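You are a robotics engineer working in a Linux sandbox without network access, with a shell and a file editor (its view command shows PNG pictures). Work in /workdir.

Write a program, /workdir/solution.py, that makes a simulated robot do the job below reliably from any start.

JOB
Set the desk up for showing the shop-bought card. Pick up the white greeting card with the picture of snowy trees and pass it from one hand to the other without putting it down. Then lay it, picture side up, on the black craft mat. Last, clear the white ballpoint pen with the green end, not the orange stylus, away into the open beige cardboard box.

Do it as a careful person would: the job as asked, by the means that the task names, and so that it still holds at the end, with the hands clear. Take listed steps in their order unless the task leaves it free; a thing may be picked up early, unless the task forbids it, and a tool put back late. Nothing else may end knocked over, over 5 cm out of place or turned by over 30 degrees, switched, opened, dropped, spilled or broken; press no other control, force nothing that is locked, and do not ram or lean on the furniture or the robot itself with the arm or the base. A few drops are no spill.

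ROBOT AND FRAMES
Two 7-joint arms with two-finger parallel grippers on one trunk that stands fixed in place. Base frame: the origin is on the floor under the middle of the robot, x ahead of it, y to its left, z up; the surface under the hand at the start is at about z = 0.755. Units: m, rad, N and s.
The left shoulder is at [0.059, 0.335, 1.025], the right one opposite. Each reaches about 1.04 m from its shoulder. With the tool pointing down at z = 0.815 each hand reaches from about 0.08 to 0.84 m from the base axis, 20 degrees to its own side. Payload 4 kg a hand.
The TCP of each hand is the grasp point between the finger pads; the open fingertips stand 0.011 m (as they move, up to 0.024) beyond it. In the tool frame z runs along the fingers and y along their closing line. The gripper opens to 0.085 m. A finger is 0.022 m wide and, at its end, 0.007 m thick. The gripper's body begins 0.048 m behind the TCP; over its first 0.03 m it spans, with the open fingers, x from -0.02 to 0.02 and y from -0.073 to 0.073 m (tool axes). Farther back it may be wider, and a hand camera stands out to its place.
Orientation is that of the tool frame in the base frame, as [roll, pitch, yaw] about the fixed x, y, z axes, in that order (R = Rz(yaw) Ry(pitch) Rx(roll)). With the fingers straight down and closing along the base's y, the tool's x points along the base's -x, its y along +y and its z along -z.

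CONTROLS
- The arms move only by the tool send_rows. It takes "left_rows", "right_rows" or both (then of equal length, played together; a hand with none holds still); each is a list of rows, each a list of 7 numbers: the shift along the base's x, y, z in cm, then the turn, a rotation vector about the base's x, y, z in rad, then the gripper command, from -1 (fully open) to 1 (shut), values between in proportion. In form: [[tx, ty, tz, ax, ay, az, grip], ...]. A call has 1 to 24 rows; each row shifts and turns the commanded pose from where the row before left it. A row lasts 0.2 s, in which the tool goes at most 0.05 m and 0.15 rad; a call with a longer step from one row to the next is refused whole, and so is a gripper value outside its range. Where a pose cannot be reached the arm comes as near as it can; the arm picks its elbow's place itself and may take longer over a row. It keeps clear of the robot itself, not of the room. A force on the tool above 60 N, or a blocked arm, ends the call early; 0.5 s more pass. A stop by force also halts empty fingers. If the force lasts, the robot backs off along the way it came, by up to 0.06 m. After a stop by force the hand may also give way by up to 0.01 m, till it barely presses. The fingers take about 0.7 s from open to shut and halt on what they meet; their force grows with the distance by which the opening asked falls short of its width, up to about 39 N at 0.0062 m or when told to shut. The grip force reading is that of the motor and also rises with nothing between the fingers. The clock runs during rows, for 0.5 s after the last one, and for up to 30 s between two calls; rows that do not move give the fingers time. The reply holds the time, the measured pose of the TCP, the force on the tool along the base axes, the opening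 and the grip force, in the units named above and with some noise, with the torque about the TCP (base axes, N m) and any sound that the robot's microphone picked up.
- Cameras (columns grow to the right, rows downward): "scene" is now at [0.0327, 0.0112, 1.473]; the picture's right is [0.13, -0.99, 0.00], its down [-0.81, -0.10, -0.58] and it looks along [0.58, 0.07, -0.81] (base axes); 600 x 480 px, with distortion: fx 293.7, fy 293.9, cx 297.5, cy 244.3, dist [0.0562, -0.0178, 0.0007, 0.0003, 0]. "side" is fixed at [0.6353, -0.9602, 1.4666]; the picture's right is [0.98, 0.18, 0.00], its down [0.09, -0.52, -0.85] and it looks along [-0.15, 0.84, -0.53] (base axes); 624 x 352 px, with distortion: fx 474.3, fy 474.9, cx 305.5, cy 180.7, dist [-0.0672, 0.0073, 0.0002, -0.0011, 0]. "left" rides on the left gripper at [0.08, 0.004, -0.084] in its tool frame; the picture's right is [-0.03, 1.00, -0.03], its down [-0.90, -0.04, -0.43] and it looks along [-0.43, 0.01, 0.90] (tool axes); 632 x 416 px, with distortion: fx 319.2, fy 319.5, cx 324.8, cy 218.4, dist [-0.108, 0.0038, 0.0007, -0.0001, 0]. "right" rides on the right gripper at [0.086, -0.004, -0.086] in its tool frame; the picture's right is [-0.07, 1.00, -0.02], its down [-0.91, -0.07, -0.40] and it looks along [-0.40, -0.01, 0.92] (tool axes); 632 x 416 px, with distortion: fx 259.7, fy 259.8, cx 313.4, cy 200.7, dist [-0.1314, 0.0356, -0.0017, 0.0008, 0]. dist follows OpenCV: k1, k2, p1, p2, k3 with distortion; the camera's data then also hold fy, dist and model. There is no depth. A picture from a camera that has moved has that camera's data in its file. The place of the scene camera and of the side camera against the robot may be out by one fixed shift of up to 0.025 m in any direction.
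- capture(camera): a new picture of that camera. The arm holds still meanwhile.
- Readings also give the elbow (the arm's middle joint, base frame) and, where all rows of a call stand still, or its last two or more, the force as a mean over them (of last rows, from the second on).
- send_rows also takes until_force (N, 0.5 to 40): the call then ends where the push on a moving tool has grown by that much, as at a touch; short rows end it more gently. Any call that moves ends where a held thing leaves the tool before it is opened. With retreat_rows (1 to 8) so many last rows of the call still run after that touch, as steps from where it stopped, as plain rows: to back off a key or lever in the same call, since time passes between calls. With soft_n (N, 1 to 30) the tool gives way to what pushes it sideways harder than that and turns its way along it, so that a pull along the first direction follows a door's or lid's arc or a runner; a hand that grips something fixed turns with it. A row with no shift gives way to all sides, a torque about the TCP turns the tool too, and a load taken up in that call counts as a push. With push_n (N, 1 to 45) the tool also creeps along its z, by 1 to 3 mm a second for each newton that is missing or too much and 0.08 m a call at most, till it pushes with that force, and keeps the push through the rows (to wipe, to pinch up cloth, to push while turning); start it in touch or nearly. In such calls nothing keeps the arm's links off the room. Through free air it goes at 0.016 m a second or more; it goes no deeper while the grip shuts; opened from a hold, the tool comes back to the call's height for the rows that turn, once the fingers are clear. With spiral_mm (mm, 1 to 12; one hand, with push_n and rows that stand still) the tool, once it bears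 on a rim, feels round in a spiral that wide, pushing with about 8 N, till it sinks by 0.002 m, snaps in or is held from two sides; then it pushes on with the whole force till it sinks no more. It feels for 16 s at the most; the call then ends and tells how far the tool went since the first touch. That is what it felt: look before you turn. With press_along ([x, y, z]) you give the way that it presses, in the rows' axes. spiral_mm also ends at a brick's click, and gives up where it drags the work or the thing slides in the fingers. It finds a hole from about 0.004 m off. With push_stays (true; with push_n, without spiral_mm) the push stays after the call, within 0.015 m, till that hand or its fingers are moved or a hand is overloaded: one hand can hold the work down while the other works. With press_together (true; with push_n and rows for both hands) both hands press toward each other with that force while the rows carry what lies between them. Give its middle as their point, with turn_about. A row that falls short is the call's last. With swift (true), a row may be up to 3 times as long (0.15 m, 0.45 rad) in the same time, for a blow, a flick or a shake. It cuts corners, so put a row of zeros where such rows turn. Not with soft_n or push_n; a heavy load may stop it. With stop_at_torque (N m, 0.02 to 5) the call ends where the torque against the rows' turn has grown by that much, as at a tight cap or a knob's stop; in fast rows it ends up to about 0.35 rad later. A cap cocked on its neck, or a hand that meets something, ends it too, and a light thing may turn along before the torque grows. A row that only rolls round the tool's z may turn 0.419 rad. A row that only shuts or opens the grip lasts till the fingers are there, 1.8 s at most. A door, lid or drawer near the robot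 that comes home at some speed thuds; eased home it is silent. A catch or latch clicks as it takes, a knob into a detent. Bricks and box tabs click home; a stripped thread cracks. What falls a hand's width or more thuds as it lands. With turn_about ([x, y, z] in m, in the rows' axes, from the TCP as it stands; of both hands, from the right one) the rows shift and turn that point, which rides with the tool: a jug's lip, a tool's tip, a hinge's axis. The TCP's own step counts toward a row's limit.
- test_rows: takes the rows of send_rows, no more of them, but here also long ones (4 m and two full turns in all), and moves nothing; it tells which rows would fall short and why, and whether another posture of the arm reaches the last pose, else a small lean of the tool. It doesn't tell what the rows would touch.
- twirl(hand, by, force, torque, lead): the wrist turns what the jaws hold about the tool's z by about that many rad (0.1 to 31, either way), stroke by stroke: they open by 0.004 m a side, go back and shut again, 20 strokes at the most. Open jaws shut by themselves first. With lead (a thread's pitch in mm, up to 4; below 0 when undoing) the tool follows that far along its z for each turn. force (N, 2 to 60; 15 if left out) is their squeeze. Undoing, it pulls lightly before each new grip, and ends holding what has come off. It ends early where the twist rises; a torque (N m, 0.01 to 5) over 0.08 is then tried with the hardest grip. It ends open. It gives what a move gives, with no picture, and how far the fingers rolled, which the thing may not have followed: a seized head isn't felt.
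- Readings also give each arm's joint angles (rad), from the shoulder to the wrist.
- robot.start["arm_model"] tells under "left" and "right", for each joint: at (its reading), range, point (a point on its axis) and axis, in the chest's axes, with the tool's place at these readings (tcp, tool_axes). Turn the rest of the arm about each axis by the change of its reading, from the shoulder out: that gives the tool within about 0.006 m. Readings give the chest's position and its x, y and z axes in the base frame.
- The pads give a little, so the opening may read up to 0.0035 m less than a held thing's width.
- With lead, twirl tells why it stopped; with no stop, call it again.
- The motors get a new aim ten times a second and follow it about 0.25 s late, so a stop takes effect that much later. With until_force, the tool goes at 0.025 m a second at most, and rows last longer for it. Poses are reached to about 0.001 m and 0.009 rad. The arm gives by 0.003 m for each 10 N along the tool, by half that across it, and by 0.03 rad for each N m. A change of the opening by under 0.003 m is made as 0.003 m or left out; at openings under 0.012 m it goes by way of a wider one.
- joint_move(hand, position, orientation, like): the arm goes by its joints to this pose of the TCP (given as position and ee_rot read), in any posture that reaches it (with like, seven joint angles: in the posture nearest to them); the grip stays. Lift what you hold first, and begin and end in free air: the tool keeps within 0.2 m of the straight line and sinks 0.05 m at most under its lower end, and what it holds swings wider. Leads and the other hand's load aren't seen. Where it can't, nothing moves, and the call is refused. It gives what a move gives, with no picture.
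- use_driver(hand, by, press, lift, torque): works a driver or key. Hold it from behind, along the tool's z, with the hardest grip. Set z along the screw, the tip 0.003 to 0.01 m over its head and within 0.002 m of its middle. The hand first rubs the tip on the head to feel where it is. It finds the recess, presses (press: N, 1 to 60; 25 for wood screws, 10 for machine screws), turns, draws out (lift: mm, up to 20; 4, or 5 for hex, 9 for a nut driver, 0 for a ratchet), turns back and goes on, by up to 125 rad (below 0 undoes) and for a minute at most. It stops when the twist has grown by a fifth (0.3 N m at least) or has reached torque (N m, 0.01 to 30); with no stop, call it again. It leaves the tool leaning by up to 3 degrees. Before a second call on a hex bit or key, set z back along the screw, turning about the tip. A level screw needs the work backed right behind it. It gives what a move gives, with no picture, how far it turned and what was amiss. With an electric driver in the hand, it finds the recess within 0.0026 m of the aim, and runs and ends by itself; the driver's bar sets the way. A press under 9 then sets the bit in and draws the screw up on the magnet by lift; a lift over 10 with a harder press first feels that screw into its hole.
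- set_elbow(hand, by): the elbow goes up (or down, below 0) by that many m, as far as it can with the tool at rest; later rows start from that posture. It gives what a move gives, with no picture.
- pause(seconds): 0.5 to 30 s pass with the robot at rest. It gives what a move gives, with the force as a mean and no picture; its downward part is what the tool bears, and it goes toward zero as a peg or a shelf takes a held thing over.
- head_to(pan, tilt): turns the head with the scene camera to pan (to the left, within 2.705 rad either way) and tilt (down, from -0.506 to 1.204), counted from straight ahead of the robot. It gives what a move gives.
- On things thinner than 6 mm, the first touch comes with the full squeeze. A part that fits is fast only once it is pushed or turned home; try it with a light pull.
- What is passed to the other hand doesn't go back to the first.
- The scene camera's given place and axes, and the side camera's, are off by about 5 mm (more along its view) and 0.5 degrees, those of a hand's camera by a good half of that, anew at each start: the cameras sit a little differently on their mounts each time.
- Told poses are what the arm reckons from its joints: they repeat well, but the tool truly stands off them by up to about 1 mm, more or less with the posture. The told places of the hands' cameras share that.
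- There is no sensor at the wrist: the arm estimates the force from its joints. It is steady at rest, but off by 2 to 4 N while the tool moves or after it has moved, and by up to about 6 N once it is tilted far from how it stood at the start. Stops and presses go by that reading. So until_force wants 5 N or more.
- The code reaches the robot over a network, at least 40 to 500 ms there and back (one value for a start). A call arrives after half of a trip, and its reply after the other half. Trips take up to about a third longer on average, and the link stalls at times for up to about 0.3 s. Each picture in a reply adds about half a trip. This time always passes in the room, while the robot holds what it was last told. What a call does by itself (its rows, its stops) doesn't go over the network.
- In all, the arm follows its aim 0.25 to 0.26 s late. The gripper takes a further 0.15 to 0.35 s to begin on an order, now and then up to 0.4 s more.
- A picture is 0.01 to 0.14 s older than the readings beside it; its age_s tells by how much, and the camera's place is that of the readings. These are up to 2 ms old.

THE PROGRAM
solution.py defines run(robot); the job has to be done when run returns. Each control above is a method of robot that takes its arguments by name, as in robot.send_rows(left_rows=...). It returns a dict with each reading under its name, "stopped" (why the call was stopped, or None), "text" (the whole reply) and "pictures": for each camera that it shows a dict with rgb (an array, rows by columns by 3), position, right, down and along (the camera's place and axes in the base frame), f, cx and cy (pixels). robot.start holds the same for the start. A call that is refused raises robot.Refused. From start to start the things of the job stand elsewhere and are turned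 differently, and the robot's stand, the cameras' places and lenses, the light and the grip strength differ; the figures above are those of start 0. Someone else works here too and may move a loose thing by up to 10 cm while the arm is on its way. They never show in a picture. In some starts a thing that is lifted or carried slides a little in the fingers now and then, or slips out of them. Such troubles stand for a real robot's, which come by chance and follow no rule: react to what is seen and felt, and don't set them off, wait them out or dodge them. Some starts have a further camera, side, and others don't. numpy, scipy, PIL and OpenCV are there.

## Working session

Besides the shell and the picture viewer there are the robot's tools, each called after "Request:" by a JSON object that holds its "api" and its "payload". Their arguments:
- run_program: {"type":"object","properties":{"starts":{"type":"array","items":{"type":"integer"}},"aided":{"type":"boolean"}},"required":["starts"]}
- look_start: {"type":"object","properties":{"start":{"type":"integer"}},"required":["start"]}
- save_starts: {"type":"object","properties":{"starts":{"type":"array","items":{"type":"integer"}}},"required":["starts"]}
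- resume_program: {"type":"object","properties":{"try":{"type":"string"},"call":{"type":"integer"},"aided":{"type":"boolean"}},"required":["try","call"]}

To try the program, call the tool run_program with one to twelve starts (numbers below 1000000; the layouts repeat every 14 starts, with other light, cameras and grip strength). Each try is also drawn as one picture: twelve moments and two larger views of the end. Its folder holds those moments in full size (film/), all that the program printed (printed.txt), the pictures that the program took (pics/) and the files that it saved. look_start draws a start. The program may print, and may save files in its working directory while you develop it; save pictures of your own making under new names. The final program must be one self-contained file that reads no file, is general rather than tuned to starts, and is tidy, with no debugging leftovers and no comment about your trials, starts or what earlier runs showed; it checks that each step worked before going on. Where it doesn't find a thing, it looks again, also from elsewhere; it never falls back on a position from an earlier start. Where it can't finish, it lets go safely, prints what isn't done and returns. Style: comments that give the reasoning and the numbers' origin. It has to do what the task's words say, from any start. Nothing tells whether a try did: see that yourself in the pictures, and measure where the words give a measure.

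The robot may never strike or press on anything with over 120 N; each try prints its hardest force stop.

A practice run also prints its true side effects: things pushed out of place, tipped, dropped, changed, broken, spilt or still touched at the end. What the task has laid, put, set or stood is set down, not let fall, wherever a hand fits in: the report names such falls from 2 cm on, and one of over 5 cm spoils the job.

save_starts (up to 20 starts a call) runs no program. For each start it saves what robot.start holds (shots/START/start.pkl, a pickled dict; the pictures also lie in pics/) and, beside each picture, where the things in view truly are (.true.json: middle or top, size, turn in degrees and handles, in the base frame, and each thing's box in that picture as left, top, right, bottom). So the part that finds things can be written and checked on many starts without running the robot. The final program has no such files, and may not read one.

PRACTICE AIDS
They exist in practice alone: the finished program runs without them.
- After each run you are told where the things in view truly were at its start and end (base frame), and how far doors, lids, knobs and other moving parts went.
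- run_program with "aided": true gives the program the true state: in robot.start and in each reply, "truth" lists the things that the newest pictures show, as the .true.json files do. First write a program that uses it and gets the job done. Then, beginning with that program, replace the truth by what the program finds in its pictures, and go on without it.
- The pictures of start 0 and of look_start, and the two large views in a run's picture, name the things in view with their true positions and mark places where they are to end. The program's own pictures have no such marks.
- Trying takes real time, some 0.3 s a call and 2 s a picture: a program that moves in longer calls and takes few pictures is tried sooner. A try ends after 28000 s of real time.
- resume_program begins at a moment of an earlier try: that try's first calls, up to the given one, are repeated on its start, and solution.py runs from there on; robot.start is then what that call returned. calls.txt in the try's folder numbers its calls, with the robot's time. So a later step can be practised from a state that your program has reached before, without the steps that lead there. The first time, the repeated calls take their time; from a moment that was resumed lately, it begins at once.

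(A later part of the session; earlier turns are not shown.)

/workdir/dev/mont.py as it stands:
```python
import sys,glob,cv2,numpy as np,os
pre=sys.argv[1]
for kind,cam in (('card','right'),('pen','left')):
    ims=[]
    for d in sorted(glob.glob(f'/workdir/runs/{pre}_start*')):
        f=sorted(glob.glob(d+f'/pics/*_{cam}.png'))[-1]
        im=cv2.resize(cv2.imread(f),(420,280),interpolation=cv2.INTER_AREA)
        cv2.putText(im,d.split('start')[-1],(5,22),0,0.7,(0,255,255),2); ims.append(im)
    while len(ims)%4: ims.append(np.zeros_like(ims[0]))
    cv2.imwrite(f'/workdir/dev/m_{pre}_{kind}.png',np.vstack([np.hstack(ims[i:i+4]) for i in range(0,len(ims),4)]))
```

View /workdir/dev/m_015_card.png

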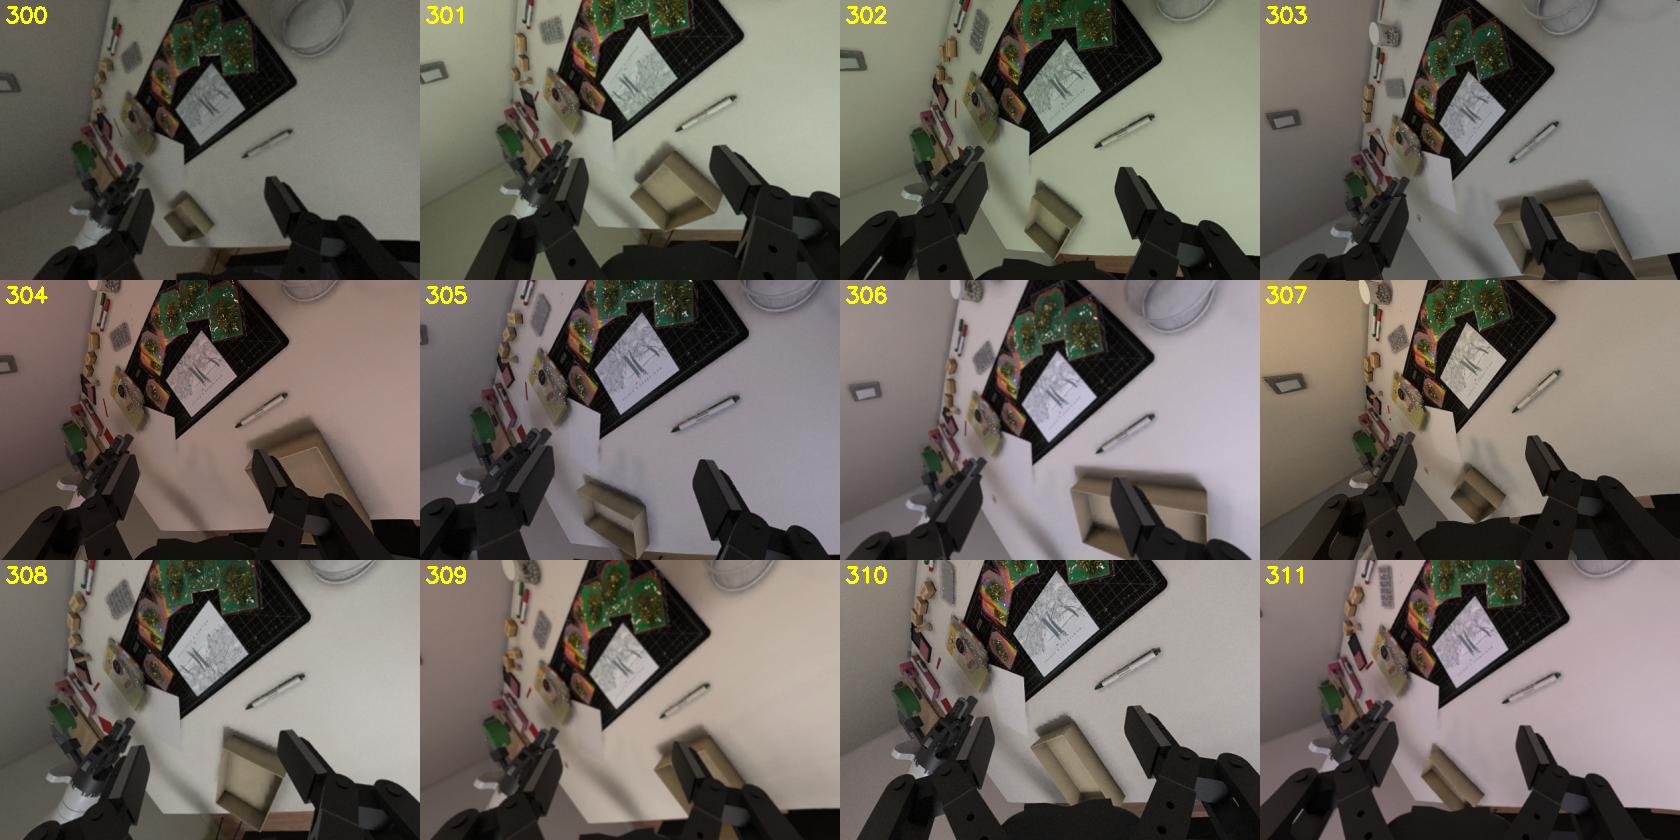

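View /workdir/dev/m_015_pen.png

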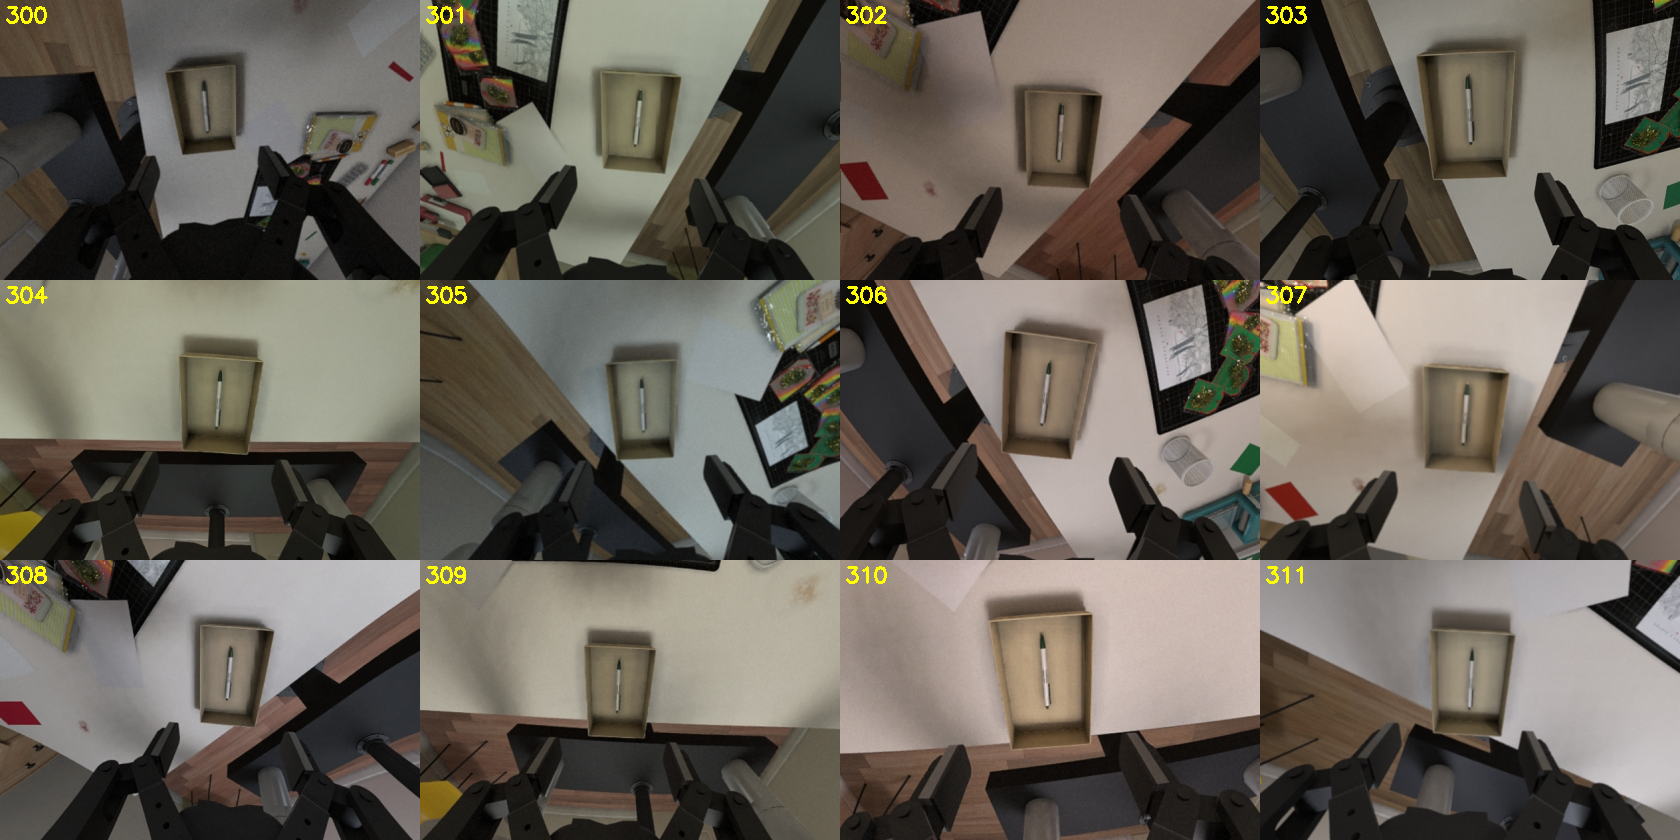

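Request:
{"api": "run_program", "payload": {"starts": [312,313,48213,91577,137402,250861,333019,478346,561230,690455,742718,905164]}}

```text
start 312: the program ran to its end; ended at 164 s after 80 calls; force stops 0; side effects: none; picture: runs/016_start312/film.png
truly, at the start (base frame, m): craft mat middle [0.811, 0.201, 0.769], turned -83.0 degrees; ballpoint pen middle [0.606, 0.078, 0.773], turned 7.0 degrees; card box middle [0.415, 0.248, 0.796], turned -172.0 degrees
truly, at the end (base frame, m): craft mat middle [0.811, 0.201, 0.769], turned -83.0 degrees; ballpoint pen middle [0.416, 0.251, 0.776], turned 8.0 degrees; card box middle [0.415, 0.248, 0.796], turned -172.0 degrees; paper sheet middle [0.665, 0.445, 0.77], its own corners [[0.627, 0.568, 0.768], [0.538, 0.46, 0.768], [0.703, 0.322, 0.771], [0.793, 0.429, 0.771]], 100% lying open; paper sheet middle [0.663, 0.44, 0.77], its own corners [[0.627, 0.564, 0.768], [0.536, 0.458, 0.768], [0.699, 0.316, 0.771], [0.79, 0.422, 0.771]], 100% lying open
truly, parts that move: cover of the winter card turns from 0 (shut) to 170 (open) degrees: -0 at the start, -0 to -0 on the way, -0 at the end; press crank turns from 0 (shut) to 1800 (open) degrees: 0 at the start, 0 to 0 on the way, 0 at the end; press cover plate turns from 0 (shut) to 108 (open) degrees: 0 at the start, 0 to 0 on the way, 0 at the end; press bed slides from 0 (shut) to 250 (open) mm: 0 at the start, 0 to 0 on the way, 0 at the end; roller bearings slides from 0 (shut) to 3 (open) mm: -0 at the start, -0 to -0 on the way, -0 at the end; press roller turns from 0 (shut) to 360 (open) degrees: -0 at the start, -0 to -0 on the way, -0 at the end; pen button slides from 0 (shut) to 4 (open) mm: -0 at the start,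 -0 to -0 on the way, -0 at the end
The job is done.

start 313: the program ran to its end; ended at 194 s after 80 calls; force stops 0; side effects: none; picture: runs/016_start313/film.png
truly, at the start (base frame, m): winter card middle [0.664, -0.265, 0.846], turned -99.0 degrees; craft mat middle [0.769, 0.026, 0.756], turned -93.0 degrees; ballpoint pen middle [0.546, -0.058, 0.759], turned -3.0 degrees; card box middle [0.378, 0.153, 0.786], turned 53.0 degrees; cover of the winter card middle [0.664, -0.265, 0.846], turned to -0.0 degrees (shut 0.0, open 170.0); pen pot middle [0.664, -0.265, 0.8], turned -99.0 degrees; paper sheet middle [0.665, 0.288, 0.756], its own corners [[0.652, 0.416, 0.754], [0.543, 0.328, 0.754], [0.678, 0.16, 0.757], [0.787, 0.248, 0.757]], 100% lying open; paper sheet middle [0.668, 0.292, 0.756], its own corners [[0.652, 0.42, 0.755], [0.545, 0.33, 0.755], [0.684, 0.165, 0.758], [0.791, 0.255, 0.758]], 100% lying open
truly, at the end (base frame, m): craft mat middle [0.769, 0.026, 0.756], turned -93.0 degrees; ballpoint pen middle [0.38, 0.154, 0.763], turned -128.0 degrees; card box middle [0.378, 0.153, 0.786], turned 53.0 degrees; press cover plate middle [0.731, -0.662, 0.797], turned to 0.0 degrees (shut 0.0, open 108.0); press bed middle [0.733, -0.661, 0.789], slid to 0.0 (shut 0.0, open 0.25); pen pot middle [0.664, -0.265, 0.8], turned -99.0 degrees; paper sheet middle [0.668, 0.292, 0.756], its own corners [[0.652, 0.42, 0.755], [0.545, 0.33, 0.755], [0.684, 0.165, 0.758], [0.791, 0.255, 0.758]], 100% lying open; paper sheet middle [0.665, 0.288, 0.756], its own corners [[0.652, 0.416, 0.754], [0.543, 0.328, 0.754], [0.678, 0.16, 0.757], [0.787, 0.248, 0.757]], 100% lying open
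truly, parts that move: cover of the winter card turns from 0 (shut) to 170 (open) degrees: -0 at the start, -0 to -0 on the way, -0 at the end; press cover plate turns from 0 (shut) to 108 (open) degrees: 0 at the start, 0 to 0 on the way, 0 at the end; press bed slides from 0 (shut) to 250 (open) mm: 0 at the start, 0 to 0 on the way, 0 at the end; press crank turns from 0 (shut) to 1800 (open) degrees: 0 at the start, 0 to 0 on the way, 0 at the end; roller bearings slides from 0 (shut) to 3 (open) mm: -0 at the start, -0 to -0 on the way, -0 at the end; press roller turns from 0 (shut) to 360 (open) degrees: -0 at the start, -0 to -0 on the way, -0 at the end; pen button slides from 0 (shut) to 4 (open) mm: -0 at the start, -0 to -0 on the way, -0 at the end
The job is done.

start 48213: the program ran to its end; ended at 165 s after 83 calls; force stops 0; side effects: none; picture: runs/016_start48213/film.png
truly, at the start (base frame, m): winter card middle [0.721, -0.216, 0.855], turned -92.0 degrees; craft mat middle [0.825, 0.08, 0.764], turned -88.0 degrees; ballpoint pen middle [0.61, -0.023, 0.767], turned 2.0 degrees; card box middle [0.452, 0.357, 0.793], turned -30.0 degrees; paper sheet middle [0.699, 0.332, 0.765], its own corners [[0.675, 0.458, 0.763], [0.574, 0.362, 0.763], [0.723, 0.206, 0.766], [0.824, 0.303, 0.766]], 100% lying open; paper sheet middle [0.702, 0.337, 0.765], its own corners [[0.675, 0.463, 0.763], [0.576, 0.364, 0.763], [0.729, 0.211, 0.766], [0.827, 0.31, 0.766]], 100% lying open; gift tag middle [0.818, 0.216, 0.773], turned -75.0 degrees
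truly, at the end (base frame, m): craft mat middle [0.825, 0.08, 0.764], turned -88.0 degrees; ballpoint pen middle [0.461, 0.368, 0.771], turned -30.0 degrees; card box middle [0.452, 0.357, 0.793], turned -30.0 degrees; paper sheet middle [0.702, 0.337, 0.765], its own corners [[0.675, 0.463, 0.763], [0.576, 0.364, 0.763], [0.729, 0.211, 0.766], [0.827, 0.31, 0.766]], 100% lying open; paper sheet middle [0.699, 0.332, 0.765], its own corners [[0.675, 0.458, 0.763], [0.574, 0.362, 0.763], [0.723, 0.206, 0.766], [0.824, 0.303, 0.766]], 100% lying open
truly, parts that move: cover of the winter card turns from 0 (shut) to 170 (open) degrees: -0 at the start, -0 to -0 on the way, -0 at the end; press crank turns from 0 (shut) to 1800 (open) degrees: 0 at the start, 0 to 0 on the way, 0 at the end; press cover plate turns from 0 (shut) to 108 (open) degrees: 0 at the start, 0 to 0 on the way, 0 at the end; press bed slides from 0 (shut) to 250 (open) mm: 0 at the start, 0 to 0 on the way, 0 at the end; press roller turns from 0 (shut) to 360 (open) degrees: -0 at the start, -0 to -0 on the way, -0 at the end; pen button slides from 0 (shut) to 4 (open) mm: -0 at the start, -0 to -0 on the way, -0 at the end
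The job is done.

start 91577: the program ran to its end; ended at 161 s after 80 calls; force stops 0; side effects: none; picture: runs/016_start91577/film.png
truly, at the start (base frame, m): winter card middle [0.658, -0.266, 0.849], turned -87.0 degrees; craft mat middle [0.765, 0.036, 0.753], turned -92.0 degrees; ballpoint pen middle [0.543, -0.052, 0.756], turned -2.0 degrees; card box middle [0.383, 0.373, 0.781], turned -68.0 degrees; cover of the winter card middle [0.658, -0.266, 0.849], turned to -0.0 degrees (shut 0.0, open 170.0); pen pot middle [0.661, -0.271, 0.8], turned -83.0 degrees; gift tag middle [0.734, -0.139, 0.761], turned -126.0 degrees; gift tag middle [0.816, -0.115, 0.759], turned -133.0 degrees; paper sheet middle [0.657, 0.296, 0.753], its own corners [[0.641, 0.423, 0.752], [0.534, 0.334, 0.752], [0.672, 0.168, 0.755], [0.779, 0.258, 0.755]], 100% lying open; paper sheet middle [0.66, 0.3, 0.754], its own corners [[0.641, 0.427, 0.752], [0.536, 0.336, 0.752], [0.678, 0.173, 0.755], [0.783, 0.265, 0.755]], 100% lying open; gift tag middle [0.846, -0.05, 0.766], turned -128.0 degrees
truly, at the end (base frame, m): winter card middle [0.697, 0.017, 0.755], turned -93.0 degrees; craft mat middle [0.765, 0.036, 0.753], turned -92.0 degrees; ballpoint pen middle [0.387, 0.376, 0.76], turned -67.0 degrees; card box middle [0.383, 0.373, 0.781], turned -68.0 degrees; press cover plate middle [0.738, -0.653, 0.794], turned to 0.0 degrees (shut 0.0, open 108.0); press bed middle [0.741, -0.652, 0.786], slid to 0.0 (shut 0.0, open 0.25); pen pot middle [0.661, -0.271, 0.8], turned -83.0 degrees; paper sheet middle [0.66, 0.3, 0.754], its own corners [[0.641, 0.427, 0.752], [0.536, 0.336, 0.752], [0.678, 0.173, 0.755], [0.783, 0.265, 0.755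]], 100% lying open; paper sheet middle [0.657, 0.296, 0.753], its own corners [[0.641, 0.423, 0.752], [0.534, 0.334, 0.752], [0.672, 0.168, 0.755], [0.779, 0.258, 0.755]], 100% lying open
truly, parts that move: cover of the winter card turns from 0 (shut) to 170 (open) degrees: -0 at the start, -0 to -0 on the way, -0 at the end; press cover plate turns from 0 (shut) to 108 (open) degrees: 0 at the start, 0 to 0 on the way, 0 at the end; press bed slides from 0 (shut) to 250 (open) mm: 0 at the start, 0 to 0 on the way, 0 at the end; floating hinge of the press cover slides from 0 (shut) to 1 (open) mm: -0.3 at the start, -0.3 to -0.3 on the way, -0.3 at the end; press crank turns from 0 (shut) to 1800 (open) degrees: 0 at the start, 0 to 0 on the way, 0 at the end; roller bearings slides from 0 (shut) to 3 (open) mm: -0 at the start, -0 to -0 on the way, -0 at the end; press roller turns from 0 (shut) to 360 (open) degrees: -0 at the start, -0 to -0 on the way, -0 at the end; pen button slides from 0 (shut) to 4 (open) mm: -0 at the start, -0 to -0 on the way, -0 at the end
The job is done.

start 137402: the program ran to its end; ended at 172 s after 80 calls; force stops 0; side effects: none; picture: runs/016_start137402/film.png
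truly, at the start (base frame, m): winter card middle [0.642, -0.308, 0.861], turned -103.0 degrees; craft mat middle [0.763, -0.026, 0.758], turned -96.0 degrees; ballpoint pen middle [0.535, -0.099, 0.761], turned -6.0 degrees; card box middle [0.464, 0.362, 0.787], turned -178.0 degrees; cover of the winter card middle [0.642, -0.308, 0.862], turned to -0.0 degrees (shut 0.0, open 170.0); pen pot middle [0.64, -0.308, 0.809], turned -90.0 degrees; gift tag middle [0.72, -0.199, 0.766], turned -130.0 degrees; paper sheet middle [0.672, 0.24, 0.758], its own corners [[0.665, 0.369, 0.757], [0.552, 0.287, 0.757], [0.679, 0.112, 0.76], [0.792, 0.194, 0.76]], 100% lying open; paper sheet middle [0.675, 0.245, 0.759], its own corners [[0.666, 0.373, 0.757], [0.554, 0.288, 0.757], [0.685, 0.116, 0.76], [0.796, 0.201, 0.76]], 100% lying open
truly, at the end (base frame, m): craft mat middle [0.763, -0.026, 0.758], turned -96.0 degrees; ballpoint pen middle [0.461, 0.365, 0.765], turned 2.0 degrees; card box middle [0.464, 0.362, 0.787], turned -178.0 degrees; pen pot middle [0.64, -0.308, 0.809], turned -90.0 degrees; press cover plate middle [0.69, -0.711, 0.799], turned to 0.0 degrees (shut 0.0, open 108.0); press bed middle [0.693, -0.711, 0.791], slid to 0.0 (shut 0.0, open 0.25)
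truly, parts that move: cover of the winter card turns from 0 (shut) to 170 (open) degrees: -0 at the start, -0 to -0 on the way, -0 at the end; press cover plate turns from 0 (shut) to 108 (open) degrees: 0 at the start, 0 to 0 on the way, 0 at the end; press bed slides from 0 (shut) to 250 (open) mm: 0 at the start, 0 to 0 on the way, 0 at the end; floating hinge of the press cover slides from 0 (shut) to 1 (open) mm: -0.3 at the start, -0.3 to -0.3 on the way, -0.3 at the end; press crank turns from 0 (shut) to 1800 (open) degrees: 0 at the start, 0 to 0 on the way, 0 at the end; roller bearings slides from 0 (shut) to 3 (open) mm: -0 at the start, -0 to -0 on the way, -0 at the end; press roller turns from 0 (shut) to 360 (open) degrees: -0 at the start, -0 to -0 on the way, -0 at the end; pen button slides from 0 (shut) to 4 (open) mm: -0 at the start, -0 to -0 on the way, -0 at the end
The job is done.

start 250861: the program ran to its end; ended at 191 s after 82 calls; force stops 0; side effects: none; picture: runs/016_start250861/film.png
truly, at the start (base frame, m): craft mat middle [0.823, 0.237, 0.757], turned -83.0 degrees; ballpoint pen middle [0.618, 0.114, 0.76], turned 7.0 degrees; card box middle [0.422, 0.178, 0.786], turned -7.0 degrees; cover of the winter card middle [0.766, -0.074, 0.848], turned to -0.0 degrees (shut 0.0, open 170.0); pen pot middle [0.766, -0.074, 0.801], turned -73.0 degrees; paper sheet middle [0.674, 0.476, 0.757], its own corners [[0.638, 0.599, 0.756], [0.547, 0.493, 0.756], [0.71, 0.352, 0.759], [0.802, 0.458, 0.759]], 100% lying open; paper sheet middle [0.677, 0.48, 0.758], its own corners [[0.638, 0.603, 0.756], [0.549, 0.495, 0.756], [0.715, 0.358, 0.759], [0.804, 0.465, 0.759]], 100% lying open
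truly, at the end (base frame, m): winter card middle [0.758, 0.206, 0.759], turned -83.0 degrees; craft mat middle [0.824, 0.237, 0.757], turned -83.0 degrees; ballpoint pen middle [0.425, 0.182, 0.765], turned -8.0 degrees; card box middle [0.422, 0.178, 0.786], turned -7.0 degrees; paper sheet middle [0.674, 0.476, 0.757], its own corners [[0.638, 0.599, 0.756], [0.547, 0.493, 0.756], [0.71, 0.352, 0.759], [0.802, 0.458, 0.759]], 100% lying open; paper sheet middle [0.677, 0.48, 0.758], its own corners [[0.638, 0.603, 0.756], [0.549, 0.495, 0.756], [0.715, 0.358, 0.759], [0.804, 0.465, 0.759]], 100% lying open
truly, parts that move: cover of the winter card turns from 0 (shut) to 170 (open) degrees: -0 at the start, -0 to -0 on the way, -0 at the end; press crank turns from 0 (shut) to 1800 (open) degrees: 0 at the start, 0 to 0 on the way, 0 at the end; press cover plate turns from 0 (shut) to 108 (open) degrees: 0 at the start, 0 to 0 on the way, 0 at the end; press bed slides from 0 (shut) to 250 (open) mm: 0 at the start, 0 to 0 on the way, 0 at the end; roller bearings slides from 0 (shut) to 3 (open) mm: -0 at the start, -0 to -0 on the way, -0 at the end; press roller turns from 0 (shut) to 360 (open) degrees: -0 at the start, -0 to -0 on the way, -0 at the end; pen button slides from 0 (shut) to 4 (open) mm: -0 at the start, -0 to -0 on the way, -0 at the end
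The job is done.

start 333019: the program ran to its end; ended at 165 s after 81 calls; force stops 0; side effects: none; picture: runs/016_start333019/film.png
truly, at the start (base frame, m): winter card middle [0.66, -0.168, 0.849], turned -76.0 degrees; craft mat middle [0.753, 0.152, 0.751], turned -89.0 degrees; ballpoint pen middle [0.536, 0.052, 0.754], turned 1.0 degrees; card box middle [0.34, 0.109, 0.78], turned 91.0 degrees; cover of the winter card middle [0.66, -0.168, 0.849], turned to -0.0 degrees (shut 0.0, open 170.0); paper sheet middle [0.63, 0.406, 0.751], its own corners [[0.608, 0.533, 0.75], [0.506, 0.438, 0.75], [0.653, 0.28, 0.753], [0.755, 0.375, 0.753]], 100% lying open; paper sheet middle [0.633, 0.411, 0.752], its own corners [[0.608, 0.537, 0.75], [0.508, 0.439, 0.75], [0.658, 0.285, 0.753], [0.758, 0.382, 0.753]], 100% lying open; pen pot middle [0.658, -0.163, 0.799], turned -72.0 degrees; gift tag middle [0.747, 0.288, 0.758], turned -75.0 degrees
truly, at the end (base frame, m): craft mat middle [0.753, 0.152, 0.751], turned -89.0 degrees; ballpoint pen middle [0.342, 0.107, 0.758], turned -90.0 degrees; card box middle [0.34, 0.109, 0.78], turned 91.0 degrees; paper sheet middle [0.633, 0.411, 0.752], its own corners [[0.608, 0.537, 0.75], [0.508, 0.439, 0.75], [0.658, 0.285, 0.753], [0.758, 0.382, 0.753]], 100% lying open; paper sheet middle [0.63, 0.406, 0.751], its own corners [[0.608, 0.533, 0.75], [0.506, 0.438, 0.75], [0.653, 0.28, 0.753], [0.755, 0.375, 0.753]], 100% lying open; press cover plate middle [0.764, -0.536, 0.792], turned to 0.0 degrees (shut 0.0, open 108.0); press bed middle [0.767, -0.535, 0.784], slid to 0.0 (shut 0.0, open 0.25)
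truly, parts that move: cover of the winter card turns from 0 (shut) to 170 (open) degrees: -0 at the start, -0 to -0 on the way, -0 at the end; press cover plate turns from 0 (shut) to 108 (open) degrees: 0 at the start, 0 to 0 on the way, 0 at the end; press bed slides from 0 (shut) to 250 (open) mm: 0 at the start, 0 to 0 on the way, 0 at the end; press crank turns from 0 (shut) to 1800 (open) degrees: 0 at the start, 0 to 0 on the way, 0 at the end; roller bearings slides from 0 (shut) to 3 (open) mm: -0 at the start, -0 to -0 on the way, -0 at the end; press roller turns from 0 (shut) to 360 (open) degrees: -0 at the start, -0 to -0 on the way, -0 at the end; pen button slides from 0 (shut) to 4 (open) mm: -0 at the start, -0 to -0 on the way, -0 at the end
The job is done.

start 478346: the program ran to its end; ended at 161 s after 81 calls; force stops 0; side effects: none; picture: runs/016_start478346/film.png
truly, at the start (base frame, m): winter card middle [0.744, -0.19, 0.869], turned -84.0 degrees; craft mat middle [0.84, 0.105, 0.769], turned -91.0 degrees; ballpoint pen middle [0.621, 0.01, 0.772], turned -1.0 degrees; card box middle [0.475, 0.352, 0.797], turned -148.0 degrees; paper sheet middle [0.724, 0.361, 0.769], its own corners [[0.705, 0.488, 0.767], [0.6, 0.395, 0.767], [0.743, 0.234, 0.77], [0.848, 0.327, 0.77]], 100% lying open; paper sheet middle [0.727, 0.366, 0.769], its own corners [[0.705, 0.492, 0.768], [0.602, 0.397, 0.768], [0.749, 0.239, 0.771], [0.852, 0.334, 0.771]], 100% lying open
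truly, at the end (base frame, m): craft mat middle [0.841, 0.105, 0.769], turned -91.0 degrees; ballpoint pen middle [0.475, 0.348, 0.776], turned -148.0 degrees; card box middle [0.475, 0.352, 0.797], turned -148.0 degrees; paper sheet middle [0.727, 0.366, 0.769], its own corners [[0.705, 0.492, 0.768], [0.602, 0.397, 0.768], [0.749, 0.239, 0.771], [0.852, 0.334, 0.771]], 100% lying open; paper sheet middle [0.724, 0.361, 0.769], its own corners [[0.705, 0.488, 0.767], [0.6, 0.395, 0.767], [0.743, 0.234, 0.77], [0.848, 0.327, 0.77]], 100% lying open
truly, parts that move: cover of the winter card turns from 0 (shut) to 170 (open) degrees: -0 at the start, -0 to -0 on the way, -0 at the end; press crank turns from 0 (shut) to 1800 (open) degrees: 0 at the start, 0 to 0 on the way, 0 at the end; press cover plate turns from 0 (shut) to 108 (open) degrees: 0 at the start, 0 to 0 on the way, 0 at the end; press bed slides from 0 (shut) to 250 (open) mm: 0 at the start, 0 to 0 on the way, 0 at the end; press roller turns from 0 (shut) to 360 (open) degrees: -0 at the start, -0 to -0 on the way, -0 at the end; pen button slides from 0 (shut) to 4 (open) mm: -0 at the start, -0 to -0 on the way, -0 at the end
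The job is done.

start 561230: the program ran to its end; ended at 165 s after 81 calls; force stops 0; side effects: none; picture: runs/016_start561230/film.png
truly, at the start (base frame, m): winter card middle [0.702, -0.197, 0.852], turned -69.0 degrees; craft mat middle [0.803, 0.1, 0.755], turned -89.0 degrees; ballpoint pen middle [0.587, -0.003, 0.758], turned 1.0 degrees; card box middle [0.434, 0.066, 0.784], turned 152.0 degrees; cover of the winter card middle [0.702, -0.197, 0.852], turned to -0.0 degrees (shut 0.0, open 170.0); pen pot middle [0.699, -0.194, 0.802], turned -70.0 degrees; paper sheet middle [0.677, 0.352, 0.755], its own corners [[0.653, 0.478, 0.753], [0.552, 0.382, 0.753], [0.701, 0.226, 0.756], [0.802, 0.322, 0.756]], 100% lying open; paper sheet middle [0.68, 0.357, 0.755], its own corners [[0.653, 0.482, 0.754], [0.554, 0.384, 0.754], [0.706, 0.231, 0.757], [0.805, 0.329, 0.757]], 100% lying open; gift tag middle [0.796, 0.236, 0.762], turned -75.0 degrees; gift tag middle [0.872, 0.167, 0.762], turned -69.0 degrees
truly, at the end (base frame, m): craft mat middle [0.803, 0.1, 0.755], turned -89.0 degrees; ballpoint pen middle [0.447, 0.067, 0.762], turned -28.0 degrees; card box middle [0.434, 0.066, 0.784], turned 152.0 degrees; paper sheet middle [0.68, 0.357, 0.755], its own corners [[0.653, 0.482, 0.754], [0.554, 0.384, 0.754], [0.706, 0.231, 0.757], [0.805, 0.329, 0.757]], 100% lying open; paper sheet middle [0.677, 0.352, 0.755], its own corners [[0.653, 0.478, 0.753], [0.552, 0.382, 0.753], [0.701, 0.226, 0.756], [0.802, 0.322, 0.756]], 100% lying open
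truly, parts that move: cover of the winter card turns from 0 (shut) to 170 (open) degrees: -0 at the start, -0 to -0 on the way, -0 at the end; press crank turns from 0 (shut) to 1800 (open) degrees: 0 at the start, 0 to 0 on the way, 0 at the end; press cover plate turns from 0 (shut) to 108 (open) degrees: 0 at the start, 0 to 0 on the way, 0 at the end; press bed slides from 0 (shut) to 250 (open) mm: 0 at the start, 0 to 0 on the way, 0 at the end; press roller turns from 0 (shut) to 360 (open) degrees: -0 at the start, -0 to -0 on the way, -0 at the end; pen button slides from 0 (shut) to 4 (open) mm: -0 at the start, -0 to -0 on the way, -0 at the end
The job is done.

start 690455: the program ran to its end; ended at 175 s after 81 calls; force stops 0; side effects: none; picture: runs/016_start690455/film.png
truly, at the start (base frame, m): craft mat middle [0.765, 0.036, 0.753], turned -92.0 degrees; ballpoint pen middle [0.543, -0.052, 0.756], turned -2.0 degrees; card box middle [0.383, 0.373, 0.781], turned -68.0 degrees; paper sheet middle [0.657, 0.296, 0.753], its own corners [[0.641, 0.423, 0.752], [0.534, 0.334, 0.752], [0.672, 0.168, 0.755], [0.779, 0.258, 0.755]], 100% lying open; paper sheet middle [0.66, 0.3, 0.754], its own corners [[0.641, 0.428, 0.752], [0.536, 0.336, 0.752], [0.678, 0.173, 0.755], [0.783, 0.265, 0.755]], 100% lying open
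truly, at the end (base frame, m): winter card middle [0.697, 0.022, 0.755], turned -93.0 degrees; craft mat middle [0.765, 0.036, 0.753], turned -92.0 degrees; ballpoint pen middle [0.388, 0.374, 0.76], turned -69.0 degrees; card box middle [0.383, 0.373, 0.781], turned -68.0 degrees; press cover plate middle [0.739, -0.653, 0.794], turned to 0.0 degrees (shut 0.0, open 108.0); press bed middle [0.741, -0.652, 0.786], slid to 0.0 (shut 0.0, open 0.25); pen pot middle [0.661, -0.271, 0.8], turned -83.0 degrees; paper sheet middle [0.66, 0.3, 0.754], its own corners [[0.641, 0.428, 0.752], [0.536, 0.336, 0.752], [0.678, 0.173, 0.755], [0.783, 0.265, 0.755]], 100% lying open; paper sheet middle [0.657, 0.296, 0.753], its own corners [[0.641, 0.423, 0.752], [0.534, 0.334, 0.752], [0.672, 0.168, 0.755], [0.779, 0.258, 0.755]], 100% lying open
truly, parts that move: cover of the winter card turns from 0 (shut) to 170 (open) degrees: -0 at the start, -0 to -0 on the way, -0 at the end; press cover plate turns from 0 (shut) to 108 (open) degrees: 0 at the start, 0 to 0 on the way, 0 at the end; press bed slides from 0 (shut) to 250 (open) mm: 0 at the start, 0 to 0 on the way, 0 at the end; press crank turns from 0 (shut) to 1800 (open) degrees: 0 at the start, 0 to 0 on the way, 0 at the end; roller bearings slides from 0 (shut) to 3 (open) mm: -0 at the start, -0 to -0 on the way, -0 at the end; press roller turns from 0 (shut) to 360 (open) degrees: -0 at the start, -0 to -0 on the way, -0 at the end; pen button slides from 0 (shut) to 4 (open) mm: -0 at the start, -0 to -0 on the way, -0 at the end
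The job is done.

start 742718: the program ran to its end; ended at 165 s after 80 calls; force stops 0; side effects: none; picture: runs/016_start742718/film.png
truly, at the start (base frame, m): winter card middle [0.758, -0.113, 0.868], turned 61.0 degrees; craft mat middle [0.811, 0.201, 0.769], turned -83.0 degrees; ballpoint pen middle [0.606, 0.078, 0.773], turned 7.0 degrees; card box middle [0.415, 0.248, 0.796], turned -172.0 degrees; paper sheet middle [0.663, 0.44, 0.77], its own corners [[0.627, 0.563, 0.768], [0.536, 0.458, 0.768], [0.699, 0.316, 0.771], [0.79, 0.422, 0.771]], 100% lying open; paper sheet middle [0.665, 0.445, 0.77], its own corners [[0.627, 0.568, 0.768], [0.538, 0.46, 0.768], [0.703, 0.322, 0.771], [0.793, 0.429, 0.771]], 100% lying open; cover of the winter card middle [0.758, -0.113, 0.868], turned to -0.0 degrees (shut 0.0, open 170.0); pen pot middle [0.76, -0.118, 0.818], turned -89.0 degrees; gift tag middle [0.792, 0.335, 0.776], turned -70.0 degrees
truly, at the end (base frame, m): craft mat middle [0.811, 0.201, 0.769], turned -83.0 degrees; ballpoint pen middle [0.414, 0.257, 0.776], turned 8.0 degrees; card box middle [0.415, 0.248, 0.796], turned -172.0 degrees; paper sheet middle [0.665, 0.445, 0.77], its own corners [[0.627, 0.568, 0.768], [0.538, 0.46, 0.768], [0.703, 0.322, 0.771], [0.793, 0.429, 0.771]], 100% lying open; paper sheet middle [0.663, 0.44, 0.77], its own corners [[0.627, 0.563, 0.768], [0.536, 0.458, 0.768], [0.699, 0.316, 0.771], [0.79, 0.422, 0.771]], 100% lying open
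truly, parts that move: cover of the winter card turns from 0 (shut) to 170 (open) degrees: -0 at the start, -0 to -0 on the way, -0 at the end; press crank turns from 0 (shut) to 1800 (open) degrees: 0 at the start, 0 to 0 on the way, 0 at the end; press cover plate turns from 0 (shut) to 108 (open) degrees: 0 at the start, 0 to 0 on the way, 0 at the end; press bed slides from 0 (shut) to 250 (open) mm: 0 at the start, 0 to 0 on the way, 0 at the end; pen button slides from 0 (shut) to 4 (open) mm: -0 at the start, -0 to -0 on the way, -0 at the end
The job is done.

start 905164: the program ran to its end; ended at 164 s after 81 calls; force stops 0; side effects: none; picture: runs/016_start905164/film.png
truly, at the start (base frame, m): winter card middle [0.744, -0.19, 0.869], turned -84.0 degrees; craft mat middle [0.84, 0.105, 0.769], turned -91.0 degrees; ballpoint pen middle [0.621, 0.01, 0.772], turned -1.0 degrees; card box middle [0.475, 0.352, 0.797], turned -148.0 degrees
truly, at the end (base frame, m): craft mat middle [0.841, 0.105, 0.769], turned -91.0 degrees; ballpoint pen middle [0.475, 0.348, 0.776], turned -148.0 degrees; card box middle [0.475, 0.352, 0.797], turned -148.0 degrees; paper sheet middle [0.727, 0.366, 0.769], its own corners [[0.705, 0.492, 0.768], [0.602, 0.397, 0.768], [0.749, 0.239, 0.771], [0.852, 0.334, 0.771]], 100% lying open; paper sheet middle [0.724, 0.361, 0.769], its own corners [[0.705, 0.488, 0.767], [0.6, 0.395, 0.767], [0.743, 0.234, 0.77], [0.848, 0.327, 0.77]], 100% lying open
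truly, parts that move: cover of the winter card turns from 0 (shut) to 170 (open) degrees: -0 at the start, -0 to -0 on the way, -0 at the end; press crank turns from 0 (shut) to 1800 (open) degrees: 0 at the start, 0 to 0 on the way, 0 at the end; press cover plate turns from 0 (shut) to 108 (open) degrees: 0 at the start, 0 to 0 on the way, 0 at the end; press bed slides from 0 (shut) to 250 (open) mm: 0 at the start, 0 to 0 on the way, 0 at the end; press roller turns from 0 (shut) to 360 (open) degrees: -0 at the start, -0 to -0 on the way, -0 at the end; pen button slides from 0 (shut) to 4 (open) mm: -0 at the start, -0 to -0 on the way, -0 at the end
The job is done.
```

```bash
cd /workdir && python3 dev/mont.py 016 && cat runs/01[56]_*/printed.txt | sort | uniq -c; md5sum solution.py runs/016_start312/solution.py runs/015_start300/solution.py; grep -n "open(\|truth\|DEBUG\|imwrite\|\.save" solution.py
```

```text
     24 The job is done.
1b17162ce252cd68802846a05bb61ce0  solution.py
1b17162ce252cd68802846a05bb61ce0  runs/016_start312/solution.py
1b17162ce252cd68802846a05bb61ce0  runs/015_start300/solution.py
```

View /workdir/dev/m_016_card.png

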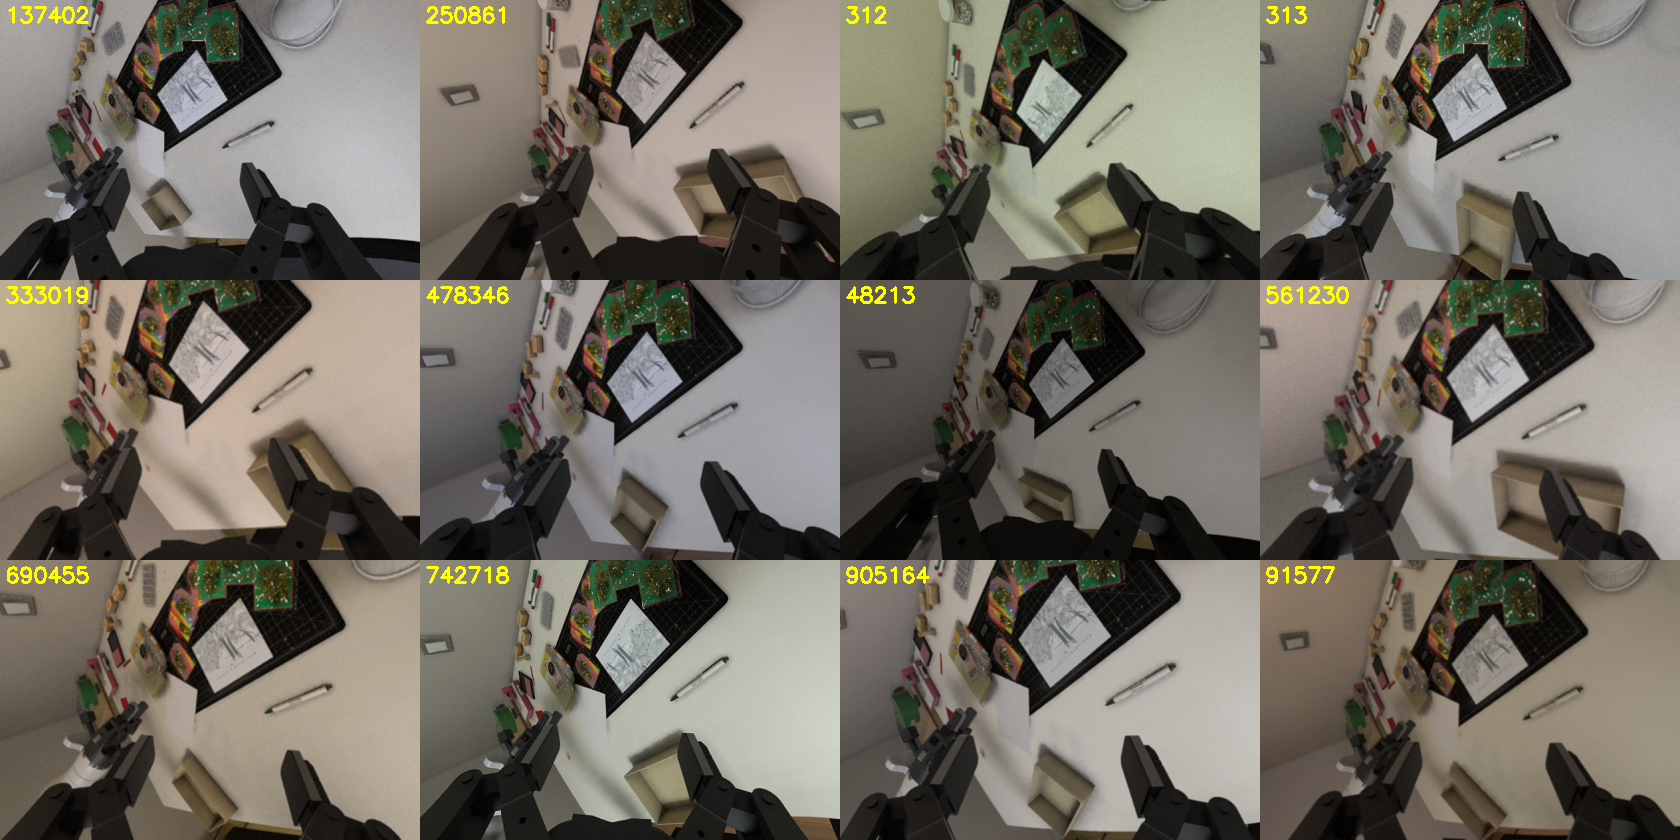

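View /workdir/dev/m_016_pen.png

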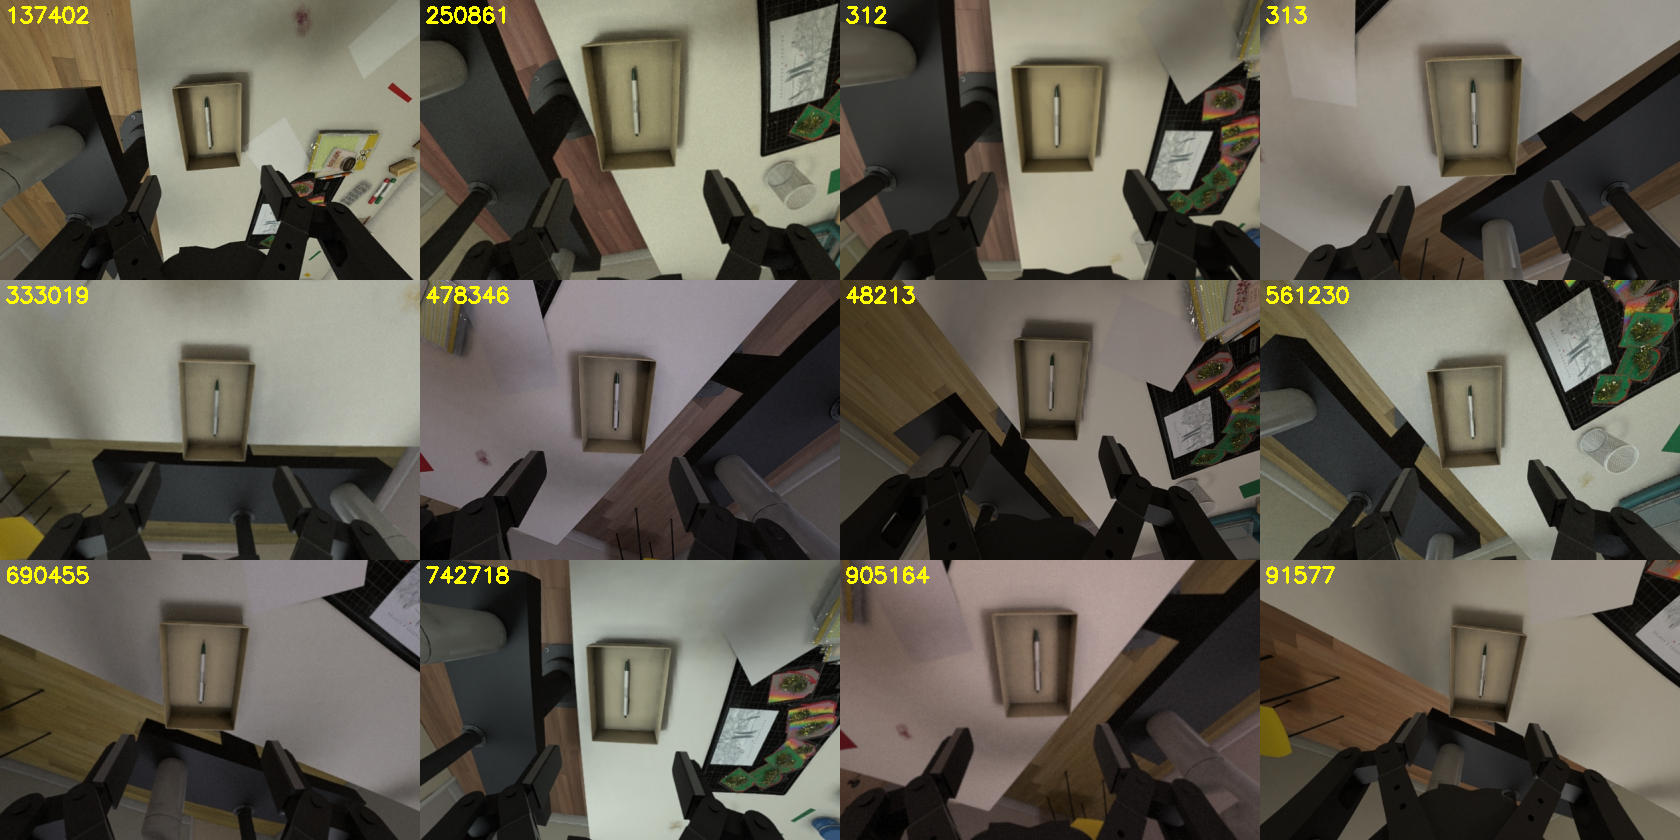

